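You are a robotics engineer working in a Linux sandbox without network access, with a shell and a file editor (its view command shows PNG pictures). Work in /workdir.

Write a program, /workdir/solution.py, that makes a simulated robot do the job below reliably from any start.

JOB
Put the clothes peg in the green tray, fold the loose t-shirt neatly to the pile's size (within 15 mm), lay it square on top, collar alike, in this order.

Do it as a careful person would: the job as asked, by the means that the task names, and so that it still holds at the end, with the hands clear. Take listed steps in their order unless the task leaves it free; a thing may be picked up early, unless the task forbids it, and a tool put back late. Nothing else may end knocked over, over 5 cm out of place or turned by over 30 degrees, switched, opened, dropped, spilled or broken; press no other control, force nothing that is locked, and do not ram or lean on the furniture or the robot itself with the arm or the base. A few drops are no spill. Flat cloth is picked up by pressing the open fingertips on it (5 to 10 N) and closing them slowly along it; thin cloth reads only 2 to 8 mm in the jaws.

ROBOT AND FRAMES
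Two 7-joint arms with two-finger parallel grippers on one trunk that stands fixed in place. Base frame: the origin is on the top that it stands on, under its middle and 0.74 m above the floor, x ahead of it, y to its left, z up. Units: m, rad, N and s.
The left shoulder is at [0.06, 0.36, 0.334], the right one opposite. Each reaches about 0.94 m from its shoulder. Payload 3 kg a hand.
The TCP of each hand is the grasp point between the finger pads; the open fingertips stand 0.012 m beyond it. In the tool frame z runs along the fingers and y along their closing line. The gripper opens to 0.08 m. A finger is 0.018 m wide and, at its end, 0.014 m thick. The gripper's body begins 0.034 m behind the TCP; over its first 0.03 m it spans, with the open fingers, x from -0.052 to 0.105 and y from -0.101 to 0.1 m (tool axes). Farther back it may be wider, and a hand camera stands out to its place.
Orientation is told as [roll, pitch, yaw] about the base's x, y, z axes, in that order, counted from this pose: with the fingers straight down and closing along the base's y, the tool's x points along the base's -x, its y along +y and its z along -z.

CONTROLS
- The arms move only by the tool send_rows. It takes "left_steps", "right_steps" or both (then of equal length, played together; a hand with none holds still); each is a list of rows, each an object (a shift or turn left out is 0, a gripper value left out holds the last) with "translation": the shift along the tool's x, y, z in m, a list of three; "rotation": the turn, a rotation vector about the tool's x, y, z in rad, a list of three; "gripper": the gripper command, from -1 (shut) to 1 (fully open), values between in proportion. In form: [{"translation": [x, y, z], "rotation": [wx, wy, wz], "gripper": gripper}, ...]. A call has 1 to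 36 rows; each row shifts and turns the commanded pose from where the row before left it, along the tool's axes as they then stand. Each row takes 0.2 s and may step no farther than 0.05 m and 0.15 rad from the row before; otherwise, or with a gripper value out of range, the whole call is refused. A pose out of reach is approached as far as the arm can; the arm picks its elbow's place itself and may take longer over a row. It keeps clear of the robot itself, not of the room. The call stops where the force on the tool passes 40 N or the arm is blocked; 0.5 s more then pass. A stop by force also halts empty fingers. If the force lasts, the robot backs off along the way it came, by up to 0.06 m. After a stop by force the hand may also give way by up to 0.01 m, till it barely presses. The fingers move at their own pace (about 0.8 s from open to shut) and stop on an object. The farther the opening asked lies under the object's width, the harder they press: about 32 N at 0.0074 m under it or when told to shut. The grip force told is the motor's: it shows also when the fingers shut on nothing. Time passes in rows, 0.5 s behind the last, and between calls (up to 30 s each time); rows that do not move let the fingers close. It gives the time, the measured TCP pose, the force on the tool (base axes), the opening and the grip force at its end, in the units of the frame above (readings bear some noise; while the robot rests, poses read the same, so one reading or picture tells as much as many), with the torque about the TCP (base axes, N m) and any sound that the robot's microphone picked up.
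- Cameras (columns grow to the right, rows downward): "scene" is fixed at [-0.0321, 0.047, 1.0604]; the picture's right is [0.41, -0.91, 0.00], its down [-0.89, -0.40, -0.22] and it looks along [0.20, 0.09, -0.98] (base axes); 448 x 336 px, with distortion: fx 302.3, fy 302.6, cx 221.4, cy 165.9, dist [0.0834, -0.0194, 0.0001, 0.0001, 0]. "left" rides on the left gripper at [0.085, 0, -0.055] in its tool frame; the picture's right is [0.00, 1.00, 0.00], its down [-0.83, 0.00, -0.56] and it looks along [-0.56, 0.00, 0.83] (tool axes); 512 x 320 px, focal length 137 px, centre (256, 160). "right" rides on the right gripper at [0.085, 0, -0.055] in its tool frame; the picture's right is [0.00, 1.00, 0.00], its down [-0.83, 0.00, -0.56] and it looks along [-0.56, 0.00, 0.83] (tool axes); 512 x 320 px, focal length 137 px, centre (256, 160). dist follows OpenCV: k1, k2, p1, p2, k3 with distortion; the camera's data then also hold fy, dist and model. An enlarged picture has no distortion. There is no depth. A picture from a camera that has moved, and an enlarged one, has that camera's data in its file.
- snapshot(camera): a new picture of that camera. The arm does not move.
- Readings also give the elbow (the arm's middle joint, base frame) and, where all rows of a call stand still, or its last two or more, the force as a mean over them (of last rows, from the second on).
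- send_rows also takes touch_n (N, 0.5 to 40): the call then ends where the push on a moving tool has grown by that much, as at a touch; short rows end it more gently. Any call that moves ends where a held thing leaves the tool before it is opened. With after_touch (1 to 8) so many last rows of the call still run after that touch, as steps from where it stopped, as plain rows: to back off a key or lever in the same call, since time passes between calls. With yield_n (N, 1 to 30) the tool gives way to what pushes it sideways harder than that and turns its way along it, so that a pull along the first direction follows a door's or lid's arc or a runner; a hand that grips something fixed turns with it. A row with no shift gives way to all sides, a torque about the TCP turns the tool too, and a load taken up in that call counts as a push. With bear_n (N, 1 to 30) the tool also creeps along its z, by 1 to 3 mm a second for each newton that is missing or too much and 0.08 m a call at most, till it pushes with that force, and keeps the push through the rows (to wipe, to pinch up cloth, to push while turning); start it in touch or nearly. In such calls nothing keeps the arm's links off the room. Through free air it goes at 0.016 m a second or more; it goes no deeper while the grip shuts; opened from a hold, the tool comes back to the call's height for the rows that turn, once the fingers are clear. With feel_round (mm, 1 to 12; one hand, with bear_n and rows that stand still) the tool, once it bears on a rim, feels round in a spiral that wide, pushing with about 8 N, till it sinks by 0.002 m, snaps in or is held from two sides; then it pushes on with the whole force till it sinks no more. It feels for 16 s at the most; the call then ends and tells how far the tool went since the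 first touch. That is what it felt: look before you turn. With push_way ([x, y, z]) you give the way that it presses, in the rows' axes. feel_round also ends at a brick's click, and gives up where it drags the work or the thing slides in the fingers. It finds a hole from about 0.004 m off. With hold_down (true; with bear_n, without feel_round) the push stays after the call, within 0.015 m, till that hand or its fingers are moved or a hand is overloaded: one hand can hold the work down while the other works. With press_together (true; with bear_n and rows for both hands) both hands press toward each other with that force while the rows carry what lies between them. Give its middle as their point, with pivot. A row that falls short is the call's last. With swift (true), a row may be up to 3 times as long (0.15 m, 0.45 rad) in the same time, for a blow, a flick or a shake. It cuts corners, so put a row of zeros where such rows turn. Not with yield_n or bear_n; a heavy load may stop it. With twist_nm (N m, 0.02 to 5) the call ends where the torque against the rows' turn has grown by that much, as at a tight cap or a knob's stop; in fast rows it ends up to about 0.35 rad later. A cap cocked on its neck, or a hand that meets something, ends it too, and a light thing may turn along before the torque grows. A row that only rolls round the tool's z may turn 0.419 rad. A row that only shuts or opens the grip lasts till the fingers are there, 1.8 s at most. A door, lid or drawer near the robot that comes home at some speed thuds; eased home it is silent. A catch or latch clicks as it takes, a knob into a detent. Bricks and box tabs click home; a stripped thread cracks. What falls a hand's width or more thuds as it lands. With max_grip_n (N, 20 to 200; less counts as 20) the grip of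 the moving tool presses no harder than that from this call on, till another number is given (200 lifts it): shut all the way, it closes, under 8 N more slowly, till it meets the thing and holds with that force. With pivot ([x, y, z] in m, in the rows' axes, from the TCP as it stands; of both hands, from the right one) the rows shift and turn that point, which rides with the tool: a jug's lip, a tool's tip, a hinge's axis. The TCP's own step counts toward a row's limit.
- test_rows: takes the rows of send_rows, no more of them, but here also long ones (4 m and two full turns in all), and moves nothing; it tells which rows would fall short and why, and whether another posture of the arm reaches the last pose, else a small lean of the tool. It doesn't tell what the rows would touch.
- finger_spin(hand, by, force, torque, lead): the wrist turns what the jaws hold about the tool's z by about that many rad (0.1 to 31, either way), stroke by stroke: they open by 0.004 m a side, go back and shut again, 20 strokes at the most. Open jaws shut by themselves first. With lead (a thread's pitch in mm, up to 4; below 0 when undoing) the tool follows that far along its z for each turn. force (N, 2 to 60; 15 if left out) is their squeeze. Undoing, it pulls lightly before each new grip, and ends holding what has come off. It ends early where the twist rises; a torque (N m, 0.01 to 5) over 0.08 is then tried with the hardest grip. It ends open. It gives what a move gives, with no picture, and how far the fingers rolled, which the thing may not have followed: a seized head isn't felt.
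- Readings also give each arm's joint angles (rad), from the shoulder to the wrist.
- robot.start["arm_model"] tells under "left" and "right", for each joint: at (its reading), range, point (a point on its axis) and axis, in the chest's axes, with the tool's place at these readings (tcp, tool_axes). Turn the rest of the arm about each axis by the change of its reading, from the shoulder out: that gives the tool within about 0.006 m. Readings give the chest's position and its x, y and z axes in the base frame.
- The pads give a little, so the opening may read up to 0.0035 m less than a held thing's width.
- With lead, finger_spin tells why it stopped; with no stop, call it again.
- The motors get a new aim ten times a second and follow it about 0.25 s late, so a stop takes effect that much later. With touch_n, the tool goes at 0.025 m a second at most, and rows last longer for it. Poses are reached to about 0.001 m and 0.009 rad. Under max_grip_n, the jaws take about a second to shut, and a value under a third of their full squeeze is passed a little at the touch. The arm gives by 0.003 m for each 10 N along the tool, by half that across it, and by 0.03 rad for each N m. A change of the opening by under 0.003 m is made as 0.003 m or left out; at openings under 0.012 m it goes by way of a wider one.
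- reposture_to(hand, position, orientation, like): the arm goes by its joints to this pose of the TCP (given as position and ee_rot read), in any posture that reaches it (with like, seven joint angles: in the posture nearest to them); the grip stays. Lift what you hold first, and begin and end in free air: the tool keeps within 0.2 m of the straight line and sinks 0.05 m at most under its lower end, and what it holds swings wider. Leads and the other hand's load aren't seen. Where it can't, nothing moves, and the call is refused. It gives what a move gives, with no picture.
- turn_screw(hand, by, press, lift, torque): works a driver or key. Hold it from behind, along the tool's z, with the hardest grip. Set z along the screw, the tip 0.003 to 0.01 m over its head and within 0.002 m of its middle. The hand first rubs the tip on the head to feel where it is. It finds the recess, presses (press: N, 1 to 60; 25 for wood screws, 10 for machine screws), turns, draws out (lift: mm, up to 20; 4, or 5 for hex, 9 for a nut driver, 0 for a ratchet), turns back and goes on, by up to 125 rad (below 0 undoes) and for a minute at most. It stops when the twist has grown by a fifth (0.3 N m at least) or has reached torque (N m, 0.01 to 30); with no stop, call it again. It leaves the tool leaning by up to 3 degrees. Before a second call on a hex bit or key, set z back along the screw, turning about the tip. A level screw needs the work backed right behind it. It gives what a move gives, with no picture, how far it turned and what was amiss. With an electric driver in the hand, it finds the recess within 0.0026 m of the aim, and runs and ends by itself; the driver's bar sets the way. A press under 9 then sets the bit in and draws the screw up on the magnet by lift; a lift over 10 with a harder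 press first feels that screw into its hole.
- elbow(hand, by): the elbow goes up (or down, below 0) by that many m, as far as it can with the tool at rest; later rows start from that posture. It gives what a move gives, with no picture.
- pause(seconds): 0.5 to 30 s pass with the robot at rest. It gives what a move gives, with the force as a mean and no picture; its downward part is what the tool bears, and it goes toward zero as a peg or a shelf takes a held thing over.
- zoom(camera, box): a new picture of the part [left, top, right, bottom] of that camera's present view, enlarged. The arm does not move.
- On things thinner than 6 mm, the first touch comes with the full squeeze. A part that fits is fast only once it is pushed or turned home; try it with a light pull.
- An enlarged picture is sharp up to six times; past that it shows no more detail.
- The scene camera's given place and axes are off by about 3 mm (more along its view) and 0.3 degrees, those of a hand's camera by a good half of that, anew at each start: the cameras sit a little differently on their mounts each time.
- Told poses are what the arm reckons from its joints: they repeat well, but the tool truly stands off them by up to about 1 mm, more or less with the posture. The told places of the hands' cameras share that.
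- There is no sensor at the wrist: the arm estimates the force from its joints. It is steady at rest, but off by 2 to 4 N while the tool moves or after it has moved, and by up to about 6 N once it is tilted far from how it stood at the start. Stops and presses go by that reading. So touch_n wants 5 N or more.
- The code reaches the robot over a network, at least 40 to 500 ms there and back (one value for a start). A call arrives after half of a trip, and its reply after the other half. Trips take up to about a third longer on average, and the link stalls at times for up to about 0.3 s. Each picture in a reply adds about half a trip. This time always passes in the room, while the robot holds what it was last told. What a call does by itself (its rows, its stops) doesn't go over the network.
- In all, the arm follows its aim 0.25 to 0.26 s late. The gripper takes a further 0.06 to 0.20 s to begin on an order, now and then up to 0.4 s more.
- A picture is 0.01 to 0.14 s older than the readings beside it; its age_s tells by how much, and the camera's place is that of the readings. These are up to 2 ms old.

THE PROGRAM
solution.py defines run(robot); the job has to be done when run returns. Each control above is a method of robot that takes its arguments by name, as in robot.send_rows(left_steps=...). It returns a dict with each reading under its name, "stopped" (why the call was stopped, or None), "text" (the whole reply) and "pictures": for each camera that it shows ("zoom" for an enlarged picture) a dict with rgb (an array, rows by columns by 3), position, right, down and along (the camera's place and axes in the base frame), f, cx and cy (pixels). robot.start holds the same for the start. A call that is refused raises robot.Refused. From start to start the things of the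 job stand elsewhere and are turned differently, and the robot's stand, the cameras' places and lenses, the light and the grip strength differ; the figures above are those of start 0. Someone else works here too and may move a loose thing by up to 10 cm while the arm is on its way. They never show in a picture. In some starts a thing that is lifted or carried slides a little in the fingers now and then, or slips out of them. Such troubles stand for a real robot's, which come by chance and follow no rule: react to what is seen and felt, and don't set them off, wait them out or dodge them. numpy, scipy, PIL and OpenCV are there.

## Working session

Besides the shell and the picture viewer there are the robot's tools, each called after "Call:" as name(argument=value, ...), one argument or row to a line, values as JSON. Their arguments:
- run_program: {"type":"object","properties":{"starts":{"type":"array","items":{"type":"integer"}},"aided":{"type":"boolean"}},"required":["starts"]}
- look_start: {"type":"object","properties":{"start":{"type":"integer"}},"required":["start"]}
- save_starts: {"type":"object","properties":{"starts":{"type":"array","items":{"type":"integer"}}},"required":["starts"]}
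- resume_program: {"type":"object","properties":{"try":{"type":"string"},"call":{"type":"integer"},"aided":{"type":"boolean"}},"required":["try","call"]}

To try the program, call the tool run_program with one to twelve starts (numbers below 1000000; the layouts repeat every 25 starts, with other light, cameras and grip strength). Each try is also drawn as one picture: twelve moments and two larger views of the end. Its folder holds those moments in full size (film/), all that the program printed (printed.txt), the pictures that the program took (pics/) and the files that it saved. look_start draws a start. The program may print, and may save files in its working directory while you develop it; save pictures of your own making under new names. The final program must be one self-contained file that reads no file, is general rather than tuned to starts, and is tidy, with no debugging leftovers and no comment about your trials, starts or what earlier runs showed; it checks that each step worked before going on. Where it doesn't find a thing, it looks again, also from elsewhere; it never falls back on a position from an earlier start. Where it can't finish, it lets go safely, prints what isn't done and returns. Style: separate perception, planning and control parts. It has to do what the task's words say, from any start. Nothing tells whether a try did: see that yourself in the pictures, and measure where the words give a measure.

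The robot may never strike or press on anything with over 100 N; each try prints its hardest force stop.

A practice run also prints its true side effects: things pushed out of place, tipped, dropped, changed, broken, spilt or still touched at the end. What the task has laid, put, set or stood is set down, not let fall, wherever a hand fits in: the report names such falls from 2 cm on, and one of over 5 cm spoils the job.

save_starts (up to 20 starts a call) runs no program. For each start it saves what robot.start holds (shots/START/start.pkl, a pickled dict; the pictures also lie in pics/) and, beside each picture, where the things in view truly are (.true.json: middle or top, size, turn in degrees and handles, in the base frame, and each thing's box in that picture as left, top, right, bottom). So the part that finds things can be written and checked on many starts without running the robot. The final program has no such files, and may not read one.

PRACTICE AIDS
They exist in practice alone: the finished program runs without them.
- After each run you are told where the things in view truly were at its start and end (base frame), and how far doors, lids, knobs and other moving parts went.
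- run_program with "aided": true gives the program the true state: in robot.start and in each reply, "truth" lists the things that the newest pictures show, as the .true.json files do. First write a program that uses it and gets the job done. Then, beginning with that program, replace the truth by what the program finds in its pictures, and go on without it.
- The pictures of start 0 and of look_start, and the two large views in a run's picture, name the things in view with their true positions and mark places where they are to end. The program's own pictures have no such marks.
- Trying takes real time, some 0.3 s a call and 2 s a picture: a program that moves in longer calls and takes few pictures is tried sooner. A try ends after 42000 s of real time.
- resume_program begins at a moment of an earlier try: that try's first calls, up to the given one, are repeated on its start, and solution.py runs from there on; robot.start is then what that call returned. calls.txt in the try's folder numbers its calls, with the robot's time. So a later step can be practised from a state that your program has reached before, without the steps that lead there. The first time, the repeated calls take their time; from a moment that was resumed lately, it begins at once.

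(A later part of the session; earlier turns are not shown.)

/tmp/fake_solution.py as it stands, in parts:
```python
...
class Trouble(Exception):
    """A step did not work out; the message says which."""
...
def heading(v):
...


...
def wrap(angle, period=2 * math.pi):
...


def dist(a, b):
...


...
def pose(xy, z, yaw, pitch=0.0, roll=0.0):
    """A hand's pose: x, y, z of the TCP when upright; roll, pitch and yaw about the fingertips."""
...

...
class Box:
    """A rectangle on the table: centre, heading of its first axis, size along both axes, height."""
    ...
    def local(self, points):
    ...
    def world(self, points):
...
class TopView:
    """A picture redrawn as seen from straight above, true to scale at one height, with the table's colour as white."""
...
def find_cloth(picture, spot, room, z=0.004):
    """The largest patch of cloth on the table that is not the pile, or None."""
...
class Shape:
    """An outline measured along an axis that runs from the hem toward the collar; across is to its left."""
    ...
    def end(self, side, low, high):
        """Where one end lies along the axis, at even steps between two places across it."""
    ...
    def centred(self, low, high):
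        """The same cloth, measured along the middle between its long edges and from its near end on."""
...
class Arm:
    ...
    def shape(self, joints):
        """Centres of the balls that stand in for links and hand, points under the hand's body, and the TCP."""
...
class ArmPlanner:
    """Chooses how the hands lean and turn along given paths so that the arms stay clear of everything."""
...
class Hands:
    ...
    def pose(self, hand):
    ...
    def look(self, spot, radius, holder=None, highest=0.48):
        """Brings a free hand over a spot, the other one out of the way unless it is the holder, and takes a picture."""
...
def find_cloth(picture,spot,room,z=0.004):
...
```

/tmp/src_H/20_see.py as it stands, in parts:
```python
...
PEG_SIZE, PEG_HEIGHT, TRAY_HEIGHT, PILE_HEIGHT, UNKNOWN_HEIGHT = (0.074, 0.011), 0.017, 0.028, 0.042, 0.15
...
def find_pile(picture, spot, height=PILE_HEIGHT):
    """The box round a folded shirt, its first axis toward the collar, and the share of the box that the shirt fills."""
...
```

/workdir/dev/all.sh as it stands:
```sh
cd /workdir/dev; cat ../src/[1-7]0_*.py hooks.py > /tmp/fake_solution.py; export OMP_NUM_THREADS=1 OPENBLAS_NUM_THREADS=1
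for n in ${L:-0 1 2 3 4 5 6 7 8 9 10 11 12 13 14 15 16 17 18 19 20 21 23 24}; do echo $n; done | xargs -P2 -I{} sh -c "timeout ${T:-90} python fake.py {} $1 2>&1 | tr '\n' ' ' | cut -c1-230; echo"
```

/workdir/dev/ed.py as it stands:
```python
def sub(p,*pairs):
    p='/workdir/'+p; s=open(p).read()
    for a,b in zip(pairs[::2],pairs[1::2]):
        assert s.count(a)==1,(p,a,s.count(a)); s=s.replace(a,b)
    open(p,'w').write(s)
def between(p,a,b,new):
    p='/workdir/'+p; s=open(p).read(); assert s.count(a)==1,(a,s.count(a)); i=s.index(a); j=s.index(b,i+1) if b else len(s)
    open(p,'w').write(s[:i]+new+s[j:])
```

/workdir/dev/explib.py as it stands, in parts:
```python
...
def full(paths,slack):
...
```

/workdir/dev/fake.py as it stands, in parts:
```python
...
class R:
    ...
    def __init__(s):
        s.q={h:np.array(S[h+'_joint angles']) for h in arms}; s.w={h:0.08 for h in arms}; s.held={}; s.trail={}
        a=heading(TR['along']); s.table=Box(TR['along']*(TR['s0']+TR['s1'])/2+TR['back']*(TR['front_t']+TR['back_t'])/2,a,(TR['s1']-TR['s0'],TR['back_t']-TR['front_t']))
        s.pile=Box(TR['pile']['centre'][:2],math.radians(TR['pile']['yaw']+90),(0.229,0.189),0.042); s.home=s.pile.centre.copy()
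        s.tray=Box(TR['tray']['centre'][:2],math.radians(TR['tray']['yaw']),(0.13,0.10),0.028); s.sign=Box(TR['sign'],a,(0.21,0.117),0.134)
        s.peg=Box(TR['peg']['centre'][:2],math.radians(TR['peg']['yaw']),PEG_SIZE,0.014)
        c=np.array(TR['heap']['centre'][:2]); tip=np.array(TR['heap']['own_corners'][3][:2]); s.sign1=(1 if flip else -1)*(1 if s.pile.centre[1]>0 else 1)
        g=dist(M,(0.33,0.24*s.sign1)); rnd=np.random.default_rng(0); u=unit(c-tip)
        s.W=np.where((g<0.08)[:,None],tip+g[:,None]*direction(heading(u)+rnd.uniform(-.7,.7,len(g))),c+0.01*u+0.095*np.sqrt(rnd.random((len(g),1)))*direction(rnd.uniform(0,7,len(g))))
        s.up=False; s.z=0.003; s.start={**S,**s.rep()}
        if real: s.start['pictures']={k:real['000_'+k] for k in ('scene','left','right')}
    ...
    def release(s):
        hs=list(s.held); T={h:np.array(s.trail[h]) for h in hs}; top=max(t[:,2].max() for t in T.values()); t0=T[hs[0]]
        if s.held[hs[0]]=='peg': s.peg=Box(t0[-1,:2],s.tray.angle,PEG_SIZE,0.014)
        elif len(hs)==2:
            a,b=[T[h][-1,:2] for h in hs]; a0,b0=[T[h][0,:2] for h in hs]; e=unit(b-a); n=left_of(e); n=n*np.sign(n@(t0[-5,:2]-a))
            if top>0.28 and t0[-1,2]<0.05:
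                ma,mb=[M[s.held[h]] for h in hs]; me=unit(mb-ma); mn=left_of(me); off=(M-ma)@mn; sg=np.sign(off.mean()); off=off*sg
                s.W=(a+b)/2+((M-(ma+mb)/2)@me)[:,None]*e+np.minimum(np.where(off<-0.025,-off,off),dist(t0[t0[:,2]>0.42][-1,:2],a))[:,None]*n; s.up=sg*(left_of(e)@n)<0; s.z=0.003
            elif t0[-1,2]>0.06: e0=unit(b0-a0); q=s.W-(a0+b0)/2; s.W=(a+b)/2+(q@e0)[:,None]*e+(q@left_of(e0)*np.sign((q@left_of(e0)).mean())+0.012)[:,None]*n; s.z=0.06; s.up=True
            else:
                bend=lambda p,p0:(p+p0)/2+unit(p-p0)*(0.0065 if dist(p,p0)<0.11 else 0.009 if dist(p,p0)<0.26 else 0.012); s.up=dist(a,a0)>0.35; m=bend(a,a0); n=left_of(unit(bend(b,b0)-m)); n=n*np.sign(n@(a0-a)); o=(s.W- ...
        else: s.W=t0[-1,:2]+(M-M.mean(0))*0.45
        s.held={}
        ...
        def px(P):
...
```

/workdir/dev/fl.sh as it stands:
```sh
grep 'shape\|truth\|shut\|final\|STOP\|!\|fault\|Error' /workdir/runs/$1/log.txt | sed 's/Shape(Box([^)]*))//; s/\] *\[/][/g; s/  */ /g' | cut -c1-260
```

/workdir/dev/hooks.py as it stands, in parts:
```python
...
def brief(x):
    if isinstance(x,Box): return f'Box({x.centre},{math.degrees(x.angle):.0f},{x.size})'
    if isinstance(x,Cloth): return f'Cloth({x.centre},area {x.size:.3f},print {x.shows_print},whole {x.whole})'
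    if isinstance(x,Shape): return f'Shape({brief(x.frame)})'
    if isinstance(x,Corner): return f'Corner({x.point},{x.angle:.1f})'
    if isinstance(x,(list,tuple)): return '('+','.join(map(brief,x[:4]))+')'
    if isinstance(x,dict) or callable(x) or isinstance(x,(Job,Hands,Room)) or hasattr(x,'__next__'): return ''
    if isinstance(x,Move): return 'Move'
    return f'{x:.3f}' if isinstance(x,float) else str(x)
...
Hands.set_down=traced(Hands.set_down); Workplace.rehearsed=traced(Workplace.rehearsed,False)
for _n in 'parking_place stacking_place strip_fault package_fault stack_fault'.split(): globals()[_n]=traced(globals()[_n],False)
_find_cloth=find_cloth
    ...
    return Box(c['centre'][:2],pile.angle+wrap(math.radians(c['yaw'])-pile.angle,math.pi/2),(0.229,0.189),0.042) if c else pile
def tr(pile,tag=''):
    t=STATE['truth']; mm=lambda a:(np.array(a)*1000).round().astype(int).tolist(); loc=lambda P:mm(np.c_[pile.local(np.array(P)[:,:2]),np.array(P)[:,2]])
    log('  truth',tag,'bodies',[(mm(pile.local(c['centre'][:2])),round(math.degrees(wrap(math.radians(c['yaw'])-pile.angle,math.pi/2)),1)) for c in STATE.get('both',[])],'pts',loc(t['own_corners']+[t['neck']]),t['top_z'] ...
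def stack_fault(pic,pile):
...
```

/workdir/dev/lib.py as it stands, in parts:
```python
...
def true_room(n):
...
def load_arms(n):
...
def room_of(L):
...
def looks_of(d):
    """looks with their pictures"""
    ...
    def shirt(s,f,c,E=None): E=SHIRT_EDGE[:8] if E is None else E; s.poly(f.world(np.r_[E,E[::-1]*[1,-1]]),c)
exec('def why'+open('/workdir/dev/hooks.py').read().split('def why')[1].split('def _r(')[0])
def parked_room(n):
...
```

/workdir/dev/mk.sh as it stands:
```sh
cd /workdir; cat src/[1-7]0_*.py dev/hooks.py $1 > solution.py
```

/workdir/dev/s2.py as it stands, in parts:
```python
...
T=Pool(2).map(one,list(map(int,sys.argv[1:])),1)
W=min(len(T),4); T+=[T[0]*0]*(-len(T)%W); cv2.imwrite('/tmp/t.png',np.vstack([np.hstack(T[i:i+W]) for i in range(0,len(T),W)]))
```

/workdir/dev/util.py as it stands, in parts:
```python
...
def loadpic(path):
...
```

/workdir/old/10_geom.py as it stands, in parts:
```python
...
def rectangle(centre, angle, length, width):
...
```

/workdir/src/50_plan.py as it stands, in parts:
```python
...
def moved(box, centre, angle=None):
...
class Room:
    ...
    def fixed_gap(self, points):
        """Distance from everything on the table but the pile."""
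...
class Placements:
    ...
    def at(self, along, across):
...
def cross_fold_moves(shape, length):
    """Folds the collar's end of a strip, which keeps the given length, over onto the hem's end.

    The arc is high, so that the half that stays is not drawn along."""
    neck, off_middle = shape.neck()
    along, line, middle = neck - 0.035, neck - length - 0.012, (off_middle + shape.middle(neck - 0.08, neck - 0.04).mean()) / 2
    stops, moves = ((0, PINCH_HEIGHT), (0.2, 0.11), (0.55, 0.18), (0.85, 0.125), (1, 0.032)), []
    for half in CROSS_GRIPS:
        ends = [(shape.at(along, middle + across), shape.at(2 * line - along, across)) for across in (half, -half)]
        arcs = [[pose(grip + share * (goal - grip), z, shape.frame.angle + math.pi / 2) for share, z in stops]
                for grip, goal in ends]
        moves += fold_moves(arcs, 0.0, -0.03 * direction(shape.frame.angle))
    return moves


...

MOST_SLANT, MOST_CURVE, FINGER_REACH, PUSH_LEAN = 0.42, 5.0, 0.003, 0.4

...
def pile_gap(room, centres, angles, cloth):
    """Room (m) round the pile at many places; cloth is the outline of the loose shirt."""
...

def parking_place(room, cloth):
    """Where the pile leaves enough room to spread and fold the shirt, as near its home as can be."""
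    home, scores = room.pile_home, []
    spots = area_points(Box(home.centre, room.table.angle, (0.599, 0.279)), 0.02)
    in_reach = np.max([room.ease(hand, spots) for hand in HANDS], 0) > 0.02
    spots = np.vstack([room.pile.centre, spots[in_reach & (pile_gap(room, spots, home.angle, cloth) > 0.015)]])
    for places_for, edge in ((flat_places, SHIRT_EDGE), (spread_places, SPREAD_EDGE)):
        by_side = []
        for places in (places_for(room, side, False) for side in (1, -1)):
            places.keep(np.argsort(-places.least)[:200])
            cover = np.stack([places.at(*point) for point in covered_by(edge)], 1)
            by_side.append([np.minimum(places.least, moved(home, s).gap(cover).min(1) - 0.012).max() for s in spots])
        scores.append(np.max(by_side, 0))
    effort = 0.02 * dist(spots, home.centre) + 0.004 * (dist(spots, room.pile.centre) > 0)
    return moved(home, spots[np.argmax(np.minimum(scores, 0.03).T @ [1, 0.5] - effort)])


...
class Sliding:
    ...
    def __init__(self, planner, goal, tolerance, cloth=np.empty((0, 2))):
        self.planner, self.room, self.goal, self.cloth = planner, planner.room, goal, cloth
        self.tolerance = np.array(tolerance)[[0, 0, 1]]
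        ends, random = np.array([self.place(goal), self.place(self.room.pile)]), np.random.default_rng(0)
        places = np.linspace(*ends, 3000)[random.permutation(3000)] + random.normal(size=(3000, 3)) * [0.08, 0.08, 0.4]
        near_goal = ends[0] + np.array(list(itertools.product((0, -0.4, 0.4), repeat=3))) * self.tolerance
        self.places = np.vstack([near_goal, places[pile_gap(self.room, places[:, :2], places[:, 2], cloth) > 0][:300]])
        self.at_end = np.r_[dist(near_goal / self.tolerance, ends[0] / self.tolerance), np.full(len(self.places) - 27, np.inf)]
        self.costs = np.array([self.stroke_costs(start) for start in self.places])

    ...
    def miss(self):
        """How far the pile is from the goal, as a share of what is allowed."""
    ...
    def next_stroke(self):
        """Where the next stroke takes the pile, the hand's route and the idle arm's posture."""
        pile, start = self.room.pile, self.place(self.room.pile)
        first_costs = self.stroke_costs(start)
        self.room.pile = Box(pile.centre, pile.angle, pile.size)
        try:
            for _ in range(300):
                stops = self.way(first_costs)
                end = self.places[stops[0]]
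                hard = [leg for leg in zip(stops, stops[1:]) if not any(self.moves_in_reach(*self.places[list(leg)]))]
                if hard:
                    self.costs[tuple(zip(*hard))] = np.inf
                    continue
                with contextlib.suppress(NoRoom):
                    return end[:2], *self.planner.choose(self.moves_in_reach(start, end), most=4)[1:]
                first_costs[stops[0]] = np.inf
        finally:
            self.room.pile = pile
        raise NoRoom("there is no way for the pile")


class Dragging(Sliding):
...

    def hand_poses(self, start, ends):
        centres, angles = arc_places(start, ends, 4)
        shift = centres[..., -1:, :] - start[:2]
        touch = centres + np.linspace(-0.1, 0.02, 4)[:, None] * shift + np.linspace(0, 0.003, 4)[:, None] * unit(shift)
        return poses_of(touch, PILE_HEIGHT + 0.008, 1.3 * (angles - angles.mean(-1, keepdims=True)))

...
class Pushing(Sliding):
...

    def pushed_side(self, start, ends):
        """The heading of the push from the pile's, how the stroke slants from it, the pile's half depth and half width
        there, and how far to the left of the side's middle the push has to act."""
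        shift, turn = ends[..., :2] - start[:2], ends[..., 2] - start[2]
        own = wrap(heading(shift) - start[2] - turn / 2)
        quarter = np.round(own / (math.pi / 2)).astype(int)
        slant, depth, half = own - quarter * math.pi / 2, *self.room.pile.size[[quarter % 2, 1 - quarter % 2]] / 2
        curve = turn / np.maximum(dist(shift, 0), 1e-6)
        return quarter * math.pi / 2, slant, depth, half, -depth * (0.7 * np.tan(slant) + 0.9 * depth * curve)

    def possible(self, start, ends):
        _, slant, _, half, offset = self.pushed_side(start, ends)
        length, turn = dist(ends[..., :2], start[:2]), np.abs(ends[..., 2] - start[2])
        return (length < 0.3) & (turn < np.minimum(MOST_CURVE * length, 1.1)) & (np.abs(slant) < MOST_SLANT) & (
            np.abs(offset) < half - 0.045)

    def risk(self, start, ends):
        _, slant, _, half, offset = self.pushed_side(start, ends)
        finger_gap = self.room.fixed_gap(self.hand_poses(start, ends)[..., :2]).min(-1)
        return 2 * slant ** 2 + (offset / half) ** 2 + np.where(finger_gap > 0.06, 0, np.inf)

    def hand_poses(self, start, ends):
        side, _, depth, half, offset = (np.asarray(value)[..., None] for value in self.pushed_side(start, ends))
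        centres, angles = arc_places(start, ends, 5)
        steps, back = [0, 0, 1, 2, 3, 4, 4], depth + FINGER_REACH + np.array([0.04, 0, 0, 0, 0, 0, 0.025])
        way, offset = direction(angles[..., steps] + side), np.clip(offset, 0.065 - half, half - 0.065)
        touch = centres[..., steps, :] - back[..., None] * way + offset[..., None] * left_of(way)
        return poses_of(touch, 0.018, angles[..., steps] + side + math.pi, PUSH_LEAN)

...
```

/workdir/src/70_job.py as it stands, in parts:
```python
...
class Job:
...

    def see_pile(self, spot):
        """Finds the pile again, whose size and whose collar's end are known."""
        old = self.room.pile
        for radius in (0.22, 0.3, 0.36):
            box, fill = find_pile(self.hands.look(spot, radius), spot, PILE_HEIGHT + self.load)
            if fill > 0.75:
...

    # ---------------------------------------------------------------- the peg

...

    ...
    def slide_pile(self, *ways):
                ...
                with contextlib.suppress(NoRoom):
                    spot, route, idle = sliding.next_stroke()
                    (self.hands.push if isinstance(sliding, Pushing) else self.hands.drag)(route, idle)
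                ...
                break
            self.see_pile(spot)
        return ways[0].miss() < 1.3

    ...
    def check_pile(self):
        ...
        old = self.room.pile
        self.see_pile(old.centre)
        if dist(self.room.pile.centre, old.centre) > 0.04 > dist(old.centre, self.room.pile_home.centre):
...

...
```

```bash
cd /workdir/dev; python3 - <<'E'
from ed import *
sub('dev/hooks.py',"def tr(pile,tag=''):\n","def tr(pile,tag=''):\n    if not STATE['truth']: return\n","    if isinstance(x,Corner)","    if isinstance(x,np.ndarray) and x.size>8: return ''\n    if isinstance(x,Corner)")
E
grep "^\[" /tmp/fake/999_start9/log.txt | grep -v "shut\|cloth" | cut -c1-170 | sed -n '14,40p'; grep "fault" /tmp/fake/999_start[914]/log.txt | cut -c1-100
```

```text
[64 0m] < rehearsed ((Box([0.48 0.08],140,[0. 0.]),-1),(Box([0.22 0.26],320,[0. 0.]),1))
[64 0m] choose [0.041] 1 {'right': ([0.387, 0.097], [0.566, -0.025])}
[73 0m] choose [0.018] 1 {'left': ([0.4, 0.161], [0.349, 0.484]), 'right': ([0.565, -0.026], [0.06, 0.139])}
[83 0m] < hang_and_spread hung
[93 0m] > spread_by  (Corner([0.069 0.093],1.8),Corner([0.53  0.205],1.8))
[93 0m] choose [0.002, -0.758, -0.086, -0.808, 0.008] 5 {'left': ([0.081, 0.101], [0.349, 0.484]), 'right': ([0.516, 0.206], [0.06, 0.139])}
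[105 0m] < spread_by spread
[111 0m] > lay_by_hem  ([ 0.375 -0.037],[0.575 0.203]) False
[111 0m] < stacking_place Box([0.474 0.224],215,[0.234 0.192])
[111 0m] < stacking_place Box([0.468 0.223],220,[0.234 0.192])
[111 1m] < stacking_place Box([0.45  0.216],230,[0.234 0.192])
[111 1m] < rehearsed ((Box([0.203 0.   ],40,[0. 0.]),1),(Box([ 0.228 -0.05 ],50,[0. 0.]),1))
[111 1m] choose FAILED [-0.085, -0.01, -0.02, -0.012]
[111 1m] < rehearsed ((Box([ 0.32 -0.04],110,[0. 0.]),1),(Box([ 0.32 -0.04],110,[0. 0.]),-1))
[111 1m] choose [0.006, 0.024] 2 {'left': ([0.546, 0.205], [0.459, -0.006]), 'right': ([0.367, -0.009], [0.192, -0.103])}
[132 1m] > lay_by_hem  ([ 0.177 -0.102],[0.469 0.006]) False
[132 1m] choose [0.009] 1 {'left': ([0.184, -0.073], [0.1, 0.099]), 'right': ([0.445, 0.023], [0.282, -0.118])}
[143 1m] < lay_by_hem laid
[143 1m] < lay_by_hem laid
[149 1m] flat? True Shape(Box([ 0.195 -0.007],40,[0. 0.])) neck [ 0.431 -0.   ] sides [0.157 0.157 0.223 0.158 0.158 0.22 ]
[149 1m] < lay_flat Shape(Box([ 0.195 -0.007],40,[0. 0.]))
[149 1m] > fold_and_stack  Shape(Box([ 0.195 -0.007],40,[0. 0.])) 0.012
[149 1m] choose [0.015] 1 {'left': ([0.305, 0.35], [0.444, 0.187]), 'right': ([0.122, 0.107], [0.191, 0.026])}
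[164 1m] shape Shape(Box([ 0.195 -0.007],40,[0. 0.])) neck [432   0] ends [-2 -2 -1 -1  0] [426 429 424 431 425] edges [85 86 88 89 92 93 95 96 98] [-160 -159 -160 -160 -
[164 1m] choose [0.025] 1 {'left': ([0.562, 0.047], [0.426, 0.207]), 'right': ([0.294, -0.101], [0.221, -0.015])}
[179 1m] shape Shape(Box([ 0.195 -0.007],40,[0. 0.])) neck [430  -2] ends [-1  0  1  1  0] [424 427 422 429 422] edges [85 86 88 90 91 92 94 96 97] [-84 -86 -86 -88 -91 -
[179 1m] < strip_fault 0.007
/tmp/fake/999_start1/log.txt:[143 0m] < strip_fault 0.008
/tmp/fake/999_start1/log.txt:[159 0m] < package_fault 0.018
/tmp/fake/999_start1/log.txt:[263 1m] < strip_fault 0.008
/tmp/fake/999_start1/log.txt:[278 1m] < package_fault 0.018
/tmp/fake/999_start1/log.txt:[383 1m] < strip_fault 0.008
/tmp/fake/999_start1/log.txt:[398 1m] < package_fault 0.018
/tmp/fake/999_start1/log.txt:[501 2m] < strip_fault 0.007
/tmp/fake/999_start1/log.txt:[518 2m] < package_fault 0.018
/tmp/fake/999_start1/log.txt:  File "<string>", line 2260, in stack_fault
/tmp/fake/999_start4/log.txt:[143 0m] < strip_fault 0.004
/tmp/fake/999_start4/log.txt:[158 0m] < package_fault 0.020
/tmp/fake/999_start4/log.txt:[293 1m] < strip_fault 0.005
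/tmp/fake/999_start4/log.txt:[308 1m] < package_fault 0.020
/tmp/fake/999_start4/log.txt:[435 2m] < strip_fault 0.004
/tmp/fake/999_start4/log.txt:[450 2m] < package_fault 0.019
/tmp/fake/999_start4/log.txt:[556 2m] < strip_fault 0.004
/tmp/fake/999_start4/log.txt:[571 2m] < package_fault 0.019
/tmp/fake/999_start4/log.txt:  File "<string>", line 2260, in stack_fault
/tmp/fake/999_start9/log.txt:[179 1m] < strip_fault 0.007
/tmp/fake/999_start9/log.txt:[194 1m] < package_fault 0.019
/tmp/fake/999_start9/log.txt:[280 1m] < strip_fault 0.006
/tmp/fake/999_start9/log.txt:[295 2m] < package_fault 0.019
/tmp/fake/999_start9/log.txt:[397 2m] < strip_fault 0.007
/tmp/fake/999_start9/log.txt:[412 2m] < package_fault 0.019
/tmp/fake/999_start9/log.txt:[513 2m] < strip_fault 0.006
/tmp/fake/999_start9/log.txt:[530 3m] < package_fault 0.019
/tmp/fake/999_start9/log.txt:  File "<string>", line 2260, in stack_fault
```

```bash
cd /workdir/dev; sed -i 's/else 0.012); s.up/else -0.012); s.up/' fake.py; (L="9 1" T=260 sh all.sh > /tmp/fk.txt 2>&1 &) ; sh fl.sh 056_start59 | head -8; sh fl.sh 055_start59 | head; sh fl.sh 052_start59 | grep -B3 strip_fault | head -4; ls ../runs/056_start59/pics/*.png | head -8 | sed 's/.*\///' | tr '\n' ' '; python3 - <<'E'
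from lib import *
T=[]
for s,n in {50:158,52:186,56:173,59:162,65:144,53:145,57:177}.items():
    for L,f in looks_of(f'/workdir/runs/052_start{s}'):
        if L['n']==n:
            t=L['truth']; p=loadpic(f); c=find_cloth(p,L['spot'],room_of(L),L['z']); hem=np.mean(t['own_corners'][:2],0)[:2]
            st=Shape(c.outline,hem,heading(np.array(t['neck'][:2])-hem)).centred(0.03,0.36); B=Box(st.at(0.33,0),st.frame.angle,(0.28,0.24))
            v=TopView(p,B,0.008,0.001); im=np.ascontiguousarray(np.clip(v.tint*190,0,255).astype('u1')[::-1,::-1,::-1])[:280,:240]; px=lambda q:(int((0.12-q[1])*1000),int((0.14-q[0])*1000))
            for h,pa in cross_fold_moves(st,0.233)[0].paths.items():
                x,y=px(B.local(pa[0,:2])); cv2.rectangle(im,(x-9,y),(x+9,y+14),(0,0,0)); cv2.rectangle(im,(x-9,y-46),(x+9,y-32),(0,0,0))
            cv2.putText(im,str(s),(2,12),0,0.45,(0,0,0),1); T.append(im)
cv2.imwrite('/tmp/t.png',np.hstack(T))
E
```

```text
[169 1m] shut {'left': '0/6N', 'right': '31/5N'}
[173 2m] shut {'left': '31/9N'}
[185 3m] shape neck [174 0] ends [-49 -65 -50 -54 -46][173 175 175 175 175] edges [91 92 92 92 92 92 92 91 90][ -92 -92 -93 -94 -95 -96 -97 -99 -101]
[185 3m] truth [[8, -44], [4, 30], [66, 71], [51, -54], [-52, 11]] rect [[-52, -80], [164, -100], [170, 82], [-43, 75]] 0.041 0.29
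[185 3m] shape neck [236 -1] ends [ 3 2 0 -1 0][223 233 225 238 222] edges [97 95 94 93 92 92 92 88 86][-92 -94 -95 -95 -94 -93 -91 -87 -74]
[185 3m] truth [[165, 45], [173, -29], [113, -72], [122, 53], [228, -7]] rect [[224, 84], [7, 94], [10, -88], [222, -71]] 0.041 0.29
[189 3m] STOPPED send_rows stopped in row 3 (left hand): the force on the tool changed by as much as was asked; the commanded pose now lies on the row's line, as far along as the tool got
[197 4m] STOPPED send_rows stopped in row 3 (left hand): the force on the tool changed by as much as was asked; the commanded pose now lies on the row's line, as far along as the tool got
[169 1m] shut {'left': '0/8N', 'right': '27/6N'}
[173 1m] shut {'left': '31/7N'}
[185 3m] shape neck [153 -12] ends [-53 -59 -43 -43 -50][152 154 156 158 156] edges [92 91 91 91 89 89 88 87 86][ -93 -95 -97 -99 -100 -101 -102 -103 -106]
[185 3m] truth [[-34, -35], [-35, 36], [79, 11], [65, -40], [-42, 12]] rect [[-56, -81], [142, -108], [153, 75], [-35, 91]] 0.047 0.26
[185 3m] shape neck [207 -9] ends [-5 -4 0 4 9][200 196 205 215 213] edges [109 109 103 99 96 93 89 84 80][ -82 -87 -89 -92 -95 -98 -100 -102 -104]
[185 3m] truth [[192, 23], [189, -48], [77, -14], [94, 35], [197, -24]] rect [[218, 68], [22, 109], [-2, -73], [184, -103]] 0.047 0.26
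[189 3m] STOPPED send_rows stopped in row 3 (left hand): the force on the tool changed by as much as was asked; the commanded pose now lies on the row's line, as far along as the tool got
[198 3m] STOPPED send_rows stopped in row 3 (left hand): the force on the tool changed by as much as was asked; the commanded pose now lies on the row's line, as far along as the tool got
[206 3m] STOPPED send_rows stopped in row 3 (left hand): the force on the tool changed by as much as was asked; the commanded pose now lies on the row's line, as far along as the tool got
[214 4m] STOPPED send_rows stopped in row 3 (left hand): the force on the tool changed by as much as was asked; the commanded pose now lies on the row's line, as far along as the tool got
[152 19m] shut {'left': '31/4N', 'right': '34/4N'}
[162 20m] shape neck [429 -9] ends [-9 -6 -6 -5 -8][421 422 419 431 416] edges [95 95 92 87 84 82 79 77 73][ -86 -89 -94 -97 -98 -96 -97 -99 -102]
[162 20m] truth [[1, -37], [2, 39], [326, 25], [319, -65], [422, -12]] rect [[-2, -87], [405, -104], [419, 68], [-1, 93]] 0.036 0.51
[162 20m] < strip_fault 0.008
194_left.png 195_zoom.png 207_left.png 208_right.png 217_left.png 218_zoom.png 227_left.png 228_zoom.png 
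```

View /tmp/t.png

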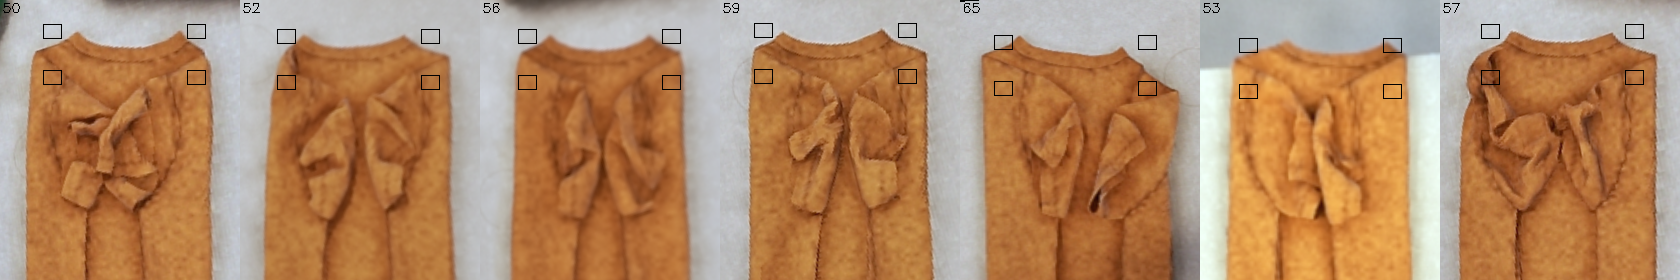

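```bash
cd /workdir/dev; python3 - <<'E'
from ed import *
P='src/50_plan.py'
sub(P,"    along, line, middle = neck - 0.035, neck - length - 0.012,","    line, middle = neck - length - 0.012,",
"""        ends = [(shape.at(along, middle + across), shape.at(2 * line - along, across)) for across in (half, -half)]
        arcs = [[pose(grip + share * (goal - grip), z, shape.frame.angle + math.pi / 2) for share, z in stops]
                for grip, goal in ends]
""","""        arcs = []
        for across in (half, -half):
            shoulder = np.median(shape.end(1, middle + 0.8 * across, middle + 1.1 * across))
            along = np.clip(shoulder - 0.028, neck - 0.065, neck - 0.036)
            grip, goal = shape.at(along, middle + across), shape.at(2 * line - along, across)
            arcs.append([pose(grip + share * (goal - grip), z, shape.frame.angle + math.pi / 2) for share, z in stops])
""")
sub('dev/hooks.py',"CAP=125","CAP=100","parking_place stacking_place","parking_place")
E
sleep 100; cat /tmp/fk.txt; sed -n '/strip_fault/,$p' /tmp/fake/999_start1/log.txt | grep -v "shut\|cloth\|choose" | cut -c1-150 | head -40; L="5 24" T=200 sh all.sh
```

```text
1 calls 353 cpu 42 pile off 0.006 1 tray 0.008 shirt [0.001 0.   ] [0.235 0.192] peg True 

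9 calls 267 cpu 81 pile off 0.005 -2 tray 0.058 shirt [ 0.003 -0.   ] [0.235 0.191] peg True 

[143 1m] < strip_fault 0.008
[159 1m] shape Shape(Box([0.247 0.131],-55,[0. 0.])) neck [190   0] ends [-33 -37 -32 -38 -32] [191 191 190 191 191] edges [92 91 91 89 91 91 91 90 88
[159 1m] < package_fault 0.005
[163 1m] < see_pile Box([ 0.447 -0.589],63,[0.233 0.192])
[163 1m] < stacking_place Box([ 0.447 -0.153],125,[0.233 0.192])
[163 1m] > drag_pile  Box([ 0.447 -0.153],125,[0.233 0.192]) 
[163 1m] way 1 0.2s ['right'] [[353, -509, 87], [297, -348, 112], [280, -253, 125], [447, -153, 125]]
[171 1m] < see_pile Box([ 0.356 -0.511],85,[0.232 0.193])
[171 1m] way 1 0.0s ['right'] [[297, -348, 112], [280, -253, 125], [447, -153, 125]]
[179 1m] < see_pile Box([ 0.299 -0.353],110,[0.232 0.193])
[179 1m] way 1 0.0s ['right'] [[280, -253, 125], [447, -153, 125]]
[188 1m] < see_pile Box([ 0.28  -0.256],124,[0.232 0.192])
[188 1m] way 1 0.2s ['left'] [[447, -153, 125]]
[198 1m] < see_pile Box([ 0.441 -0.157],125,[0.233 0.192])
[198 1m] < drag_pile True
[211 1m] < stack_fault 0.007
[211 1m] > return_pile 
[211 1m] way 1 0.0s ['right'] [[281, -214, 103], [357, -494, 94], [384, -621, 62], [438, -580, 58]]
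[221 1m] < see_pile Box([ 0.289 -0.236],105,[0.244 0.199])
[221 1m] way 1 0.3s ['left'] [[401, -501, 115], [451, -629, 82], [447, -580, 69]]
[231 1m] < see_pile Box([ 0.391 -0.505],114,[0.245 0.2  ])
[231 1m] way 1 0.2s ['right'] [[451, -629, 82], [447, -580, 69]]
[239 1m] < see_pile Box([ 0.451 -0.632],86,[0.244 0.199])
[239 1m] way 28 0.2s ['right'] [[413, -529, 92], [451, -629, 82], [447, -580, 69]]
[247 1m] < see_pile Box([ 0.425 -0.527],91,[0.243 0.2  ])
[247 1m] way 3 0.0s ['right'] [[413, -529, 92], [451, -629, 82], [447, -580, 69]]
[255 1m] < see_pile Box([ 0.413 -0.528],92,[0.244 0.2  ])
[255 1m] way 1 0.0s ['right'] [[451, -629, 82], [447, -580, 69]]
[263 1m] < see_pile Box([ 0.458 -0.627],83,[0.243 0.201])
[263 1m] way 4 0.0s ['right'] [[384, -621, 62], [438, -580, 58]]
[271 1m] < see_pile Box([ 0.385 -0.613],65,[0.244 0.2  ])
[271 1m] way 8 0.1s ['right'] [[413, -545, 84], [419, -686, 92], [438, -580, 69]]
[279 1m] < see_pile Box([ 0.415 -0.543],82,[0.244 0.201])
[279 1m] way 2 0.2s ['right'] [[410, -582, 92], [413, -529, 92], [451, -629, 82], [447, -580, 69]]
[287 1m] < see_pile Box([ 0.411 -0.583],91,[0.244 0.2  ])
[287 1m] way 1 0.0s ['right'] [[413, -529, 92], [451, -629, 82], [447, -580, 69]]
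[295 1m] < see_pile Box([ 0.414 -0.529],92,[0.244 0.201])
[295 1m] way 1 0.0s ['right'] [[451, -629, 82], [447, -580, 69]]
[303 1m] < see_pile Box([ 0.454 -0.628],83,[0.244 0.2  ])
[303 1m] way 57 0.4s ['right'] [[374, -599, 88], [357, -494, 94], [384, -621, 62], [438, -580, 58]]
5 calls 305 cpu 27 pile off 0.021 -90 tray 0.091 shirt [0.004 0.001] [0.236 0.192] peg True 

Not done ['fold the t-shirt neatly and lay it on the pile'] the t-shirt could not be laid flat 24 calls 745 cpu 161 pile off 0.001 0 tray 0.066 shirt [0.23  0.187] [0.364 0.494] peg True 
```

```bash
cd /workdir/dev; sed -n '/^def box_around/,/^def nearest_blob/p' ../src/20_see.py | head -24; python3 - <<'E'
from ed import *
P='src/50_plan.py'; J='src/70_job.py'
between(P,"        places = np.linspace(*ends, 3000)","        self.costs = ",'''        places = ends[0] + random.random((3000, 1)) ** 1.5 * (ends[1] - ends[0]) + random.normal(0, (0.08, 0.08, 0.35), (3000, 3))
        misses = np.array([m for m in itertools.product((0, -0.4, 0.4, -0.8, 0.8), repeat=3) if math.hypot(*m[:2]) < 0.85])
        free = places[pile_gap(self.room, places[:, :2], places[:, 2], cloth) > 0][:450]
        self.places = np.vstack([ends[0] + misses * self.tolerance, free])
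        self.at_end = np.r_[misses ** 2 @ [3, 3, 2], np.full(len(free), np.inf)]
''')
between(P,"    def pushed_side","    def hand_poses(self, start, ends):\n        side",'''    def pushed_side(self, start, ends):
        """The side that is pushed: its heading from the pile's, its depth, half its width, and how far to the left of its
        middle the push has to act. Then how near the stroke comes to what friction allows, 1 being the most."""
        shift, turn = ends[..., :2] - start[:2], ends[..., 2] - start[2]
        own = wrap(heading(shift) - start[2] - turn / 2)
        quarter = np.round(own / (math.pi / 2)).astype(int)
        depth, half = self.room.pile.size[[quarter % 2, 1 - quarter % 2]] / 2
        slant, curve = own - quarter * math.pi / 2, turn / np.maximum(dist(shift, 0), 1e-6)
        offset = -depth * (0.7 * np.tan(slant) + 0.9 * depth * curve)
        strain = np.abs([slant / MOST_SLANT, curve / MOST_CURVE, offset / (half - 0.04)]).max(0)
        return quarter * math.pi / 2, depth, half, offset, strain

    def possible(self, start, ends):
        strain = self.pushed_side(start, ends)[-1]
        return (dist(ends[:, :2], start[:2]) < 0.3) & (np.abs(ends[:, 2] - start[2]) < 1.0) & (strain < 1)

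    def risk(self, start, ends):
        finger_gap = self.room.fixed_gap(self.hand_poses(start, ends)[..., :2]).min(-1)
        shortness = np.maximum(1 - dist(ends[:, :2], start[:2]) / 0.09, 0)
        return 2.5 * self.pushed_side(start, ends)[-1] ** 4 + 1.5 * shortness + np.where(finger_gap > 0.055, 0, np.inf)

''')
sub(P,"side, _, depth, half, offset = (np","side, depth, half, offset, _ = (np","0.42, 5.0, 0.003, 0.4","0.5, 6.0, 0.003, 0.4",
"return end[:2], *self.planner.choose","return moved(pile, end[:2], end[2]), *self.planner.choose")
sub(J,"spot, route, idle = sliding.next_stroke()","expected, route, idle = sliding.next_stroke()","            self.see_pile(spot)\n","            self.see_pile(expected)\n",
"self.see_pile(old.centre)","self.see_pile(old)")
between(J,"    def see_pile","    # ---------------------------------------------------------------- the peg",'''    def see_pile(self, expected):
        """Finds the pile again, whose size and whose collar's end are known."""
        for radius in (0.22, 0.3, 0.36):
            box, fill = find_pile(self.hands.look(expected.centre, radius), expected.centre, PILE_HEIGHT + self.load)
            if fill > 0.75:
                period = math.pi if box.size[0] > 1.1 * box.size[1] else math.pi / 2
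                self.room.pile = moved(expected, box.centre, expected.angle + wrap(box.angle - expected.angle, period))
                return box
        raise Trouble("the pile was not found again")

''')
E
cat > s5.py <<'E'
from lib import *
from multiprocessing import Pool
FR={1:(0.265,0.15,300),4:(0.265,0.125,305),15:(0.253,0.15,305),21:(0.265,0.15,300),23:(0.24,0.175,300),5:(0.453,-0.225,110),24:(0.44,0.15,240)}
def one(n):
    room=true_room(n); P=ArmPlanner(load_arms(n),room); x,y,a=FR.get(n,(0.215,-0.015,45)); f=Box((x,y),math.radians(a),(0,0)); rnd=np.random.default_rng(1); out=[]; t0=time.time()
    for rep in range(6):
        room.pile=moved(room.pile,f.world([0.34,0])+rnd.normal(0,0.015,2),f.angle+math.pi+rnd.normal(0,0.05)); ways=[c(P,room.pile_home,(0.024,0.24)) for c in (Pushing,Dragging)]; k=''; near=1
        while ways[0].miss()>1 and len(k)<14:
            for S in ways:
                try: e,route,idle=S.next_stroke(); break
                except NoRoom: pass
            else: k+='X'; break
            L=dist(e.centre,room.pile.centre); room.pile=moved(e,e.centre+rnd.normal(0,0.004+0.05*L,2),e.angle+rnd.normal(0,0.07)); k+=type(S).__name__[0]
        out.append(k)
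    print(n,out,'t%.0f'%(time.time()-t0),flush=True)
Pool(2).map(one,list(map(int,sys.argv[1:])),1)
E
export OMP_NUM_THREADS=1 OPENBLAS_NUM_THREADS=1; time python3 s5.py $(seq 0 24)
```

```text
def box_around(points, angle=None, height=0.0):
    """The smallest box round points, with the long side first unless the heading of its first axis is given."""
    if angle is None:
        _, size, degrees = cv2.minAreaRect(np.asarray(points, "f4"))
        angle = math.radians(degrees + (90 if size[1] > size[0] else 0))
    local = points @ turn_2d(angle)
    low, high = local.min(0), local.max(0)
    return Box(turn_2d(angle) @ (low + high) / 2, angle, high - low, height)


def long_axis(points):
    return float(heading(np.linalg.eigh(np.cov(points.T))[1][:, 1]))


# ================================================================ perception: the table and the things on it

PEG_SIZE, PEG_HEIGHT, TRAY_HEIGHT, PILE_HEIGHT, UNKNOWN_HEIGHT = (0.074, 0.011), 0.017, 0.028, 0.042, 0.15


class Survey:
    """Many pictures laid over each other on the plane of the table."""

    def __init__(self, pictures):
        self.views = [TopView(picture, Box((0.3, 0.0), 0.0, (1.9, 2.3)), 0.0, 0.005) for picture in pictures]
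0 ['PPP', 'PPP', 'PPPP', 'PPP', 'PPP', 'PPP'] t16
1 ['PPPPP', 'PPPPPP', 'PPPP', 'PPPP', 'PPPP', 'PPPP'] t17
2 ['PPP', 'PPP', 'PPPP', 'PPP', 'PPP', 'PPP'] t16
3 ['PPP', 'PPP', 'PPPPP', 'PPP', 'PPP', 'PPP'] t16
4 ['PPPP', 'PPPP', 'PPPP', 'PPPP', 'PPPP', 'PPPP'] t14
5 ['PPP', 'PPP', 'PPPP', 'PPP', 'PPP', 'PPPP'] t14
6 ['PPP', 'PPP', 'PPP', 'PPP', 'PPP', 'PPP'] t16
7 ['PPP', 'PPP', 'PPPPPP', 'PPP', 'PPP', 'PPP'] t15
8 ['PPP', 'PPP', 'PPPPP', 'PPP', 'PPP', 'PPP'] t17
9 ['PPP', 'PPP', 'PPP', 'PPP', 'PPP', 'PPP'] t16
10 ['PPP', 'PPP', 'PPPPP', 'PPP', 'PPP', 'PPP'] t16
11 ['PPP', 'PPP', 'PPPP', 'PPP', 'PPP', 'PPP'] t16
13 ['PPP', 'PPP', 'PP', 'PPP', 'PPP', 'PPP'] t18
12 ['PPP', 'PPP', 'PPP', 'PPP', 'PPP', 'PPP'] t19
14 ['PPP', 'PPP', 'PP', 'PPP', 'PPP', 'PPP'] t18
15 ['PPP', 'PPP', 'PPPP', 'PPP', 'PPP', 'PPP'] t17
16 ['PPP', 'PPP', 'PPPPP', 'PPP', 'PPP', 'PPP'] t17
17 ['PPP', 'PPP', 'PPP', 'PP', 'PPP', 'PPP'] t17
18 ['PPP', 'PPP', 'PPPP', 'PPP', 'PPP', 'PPP'] t16
19 ['PPP', 'PPP', 'PPPPP', 'PPP', 'PPP', 'PPP'] t18
20 ['PPP', 'PPP', 'PPPP', 'PPP', 'PPP', 'PPP'] t16
21 ['PPPP', 'PPPPPP', 'PPPP', 'PPPP', 'PPPP', 'PPPPPP'] t17
22 ['PPP', 'PPP', 'PPPPP', 'PPP', 'PPP', 'PPP'] t17
23 ['PPPP', 'PPPPP', 'PPP', 'PPPP', 'PPPP', 'PPPPP'] t21
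24 ['DPP', 'DPPPP', 'DPPP', 'X', 'DPPP', 'X'] t18
real	3m33.529s
user	6m44.529s
sys	0m3.839s
```

```bash
cd /workdir/dev; L="5" T=200 sh all.sh; sh mk.sh
```

```text
5 calls 257 cpu 30 pile off 0.007 0 tray 0.094 shirt [0.004 0.002] [0.236 0.192] peg True 
```

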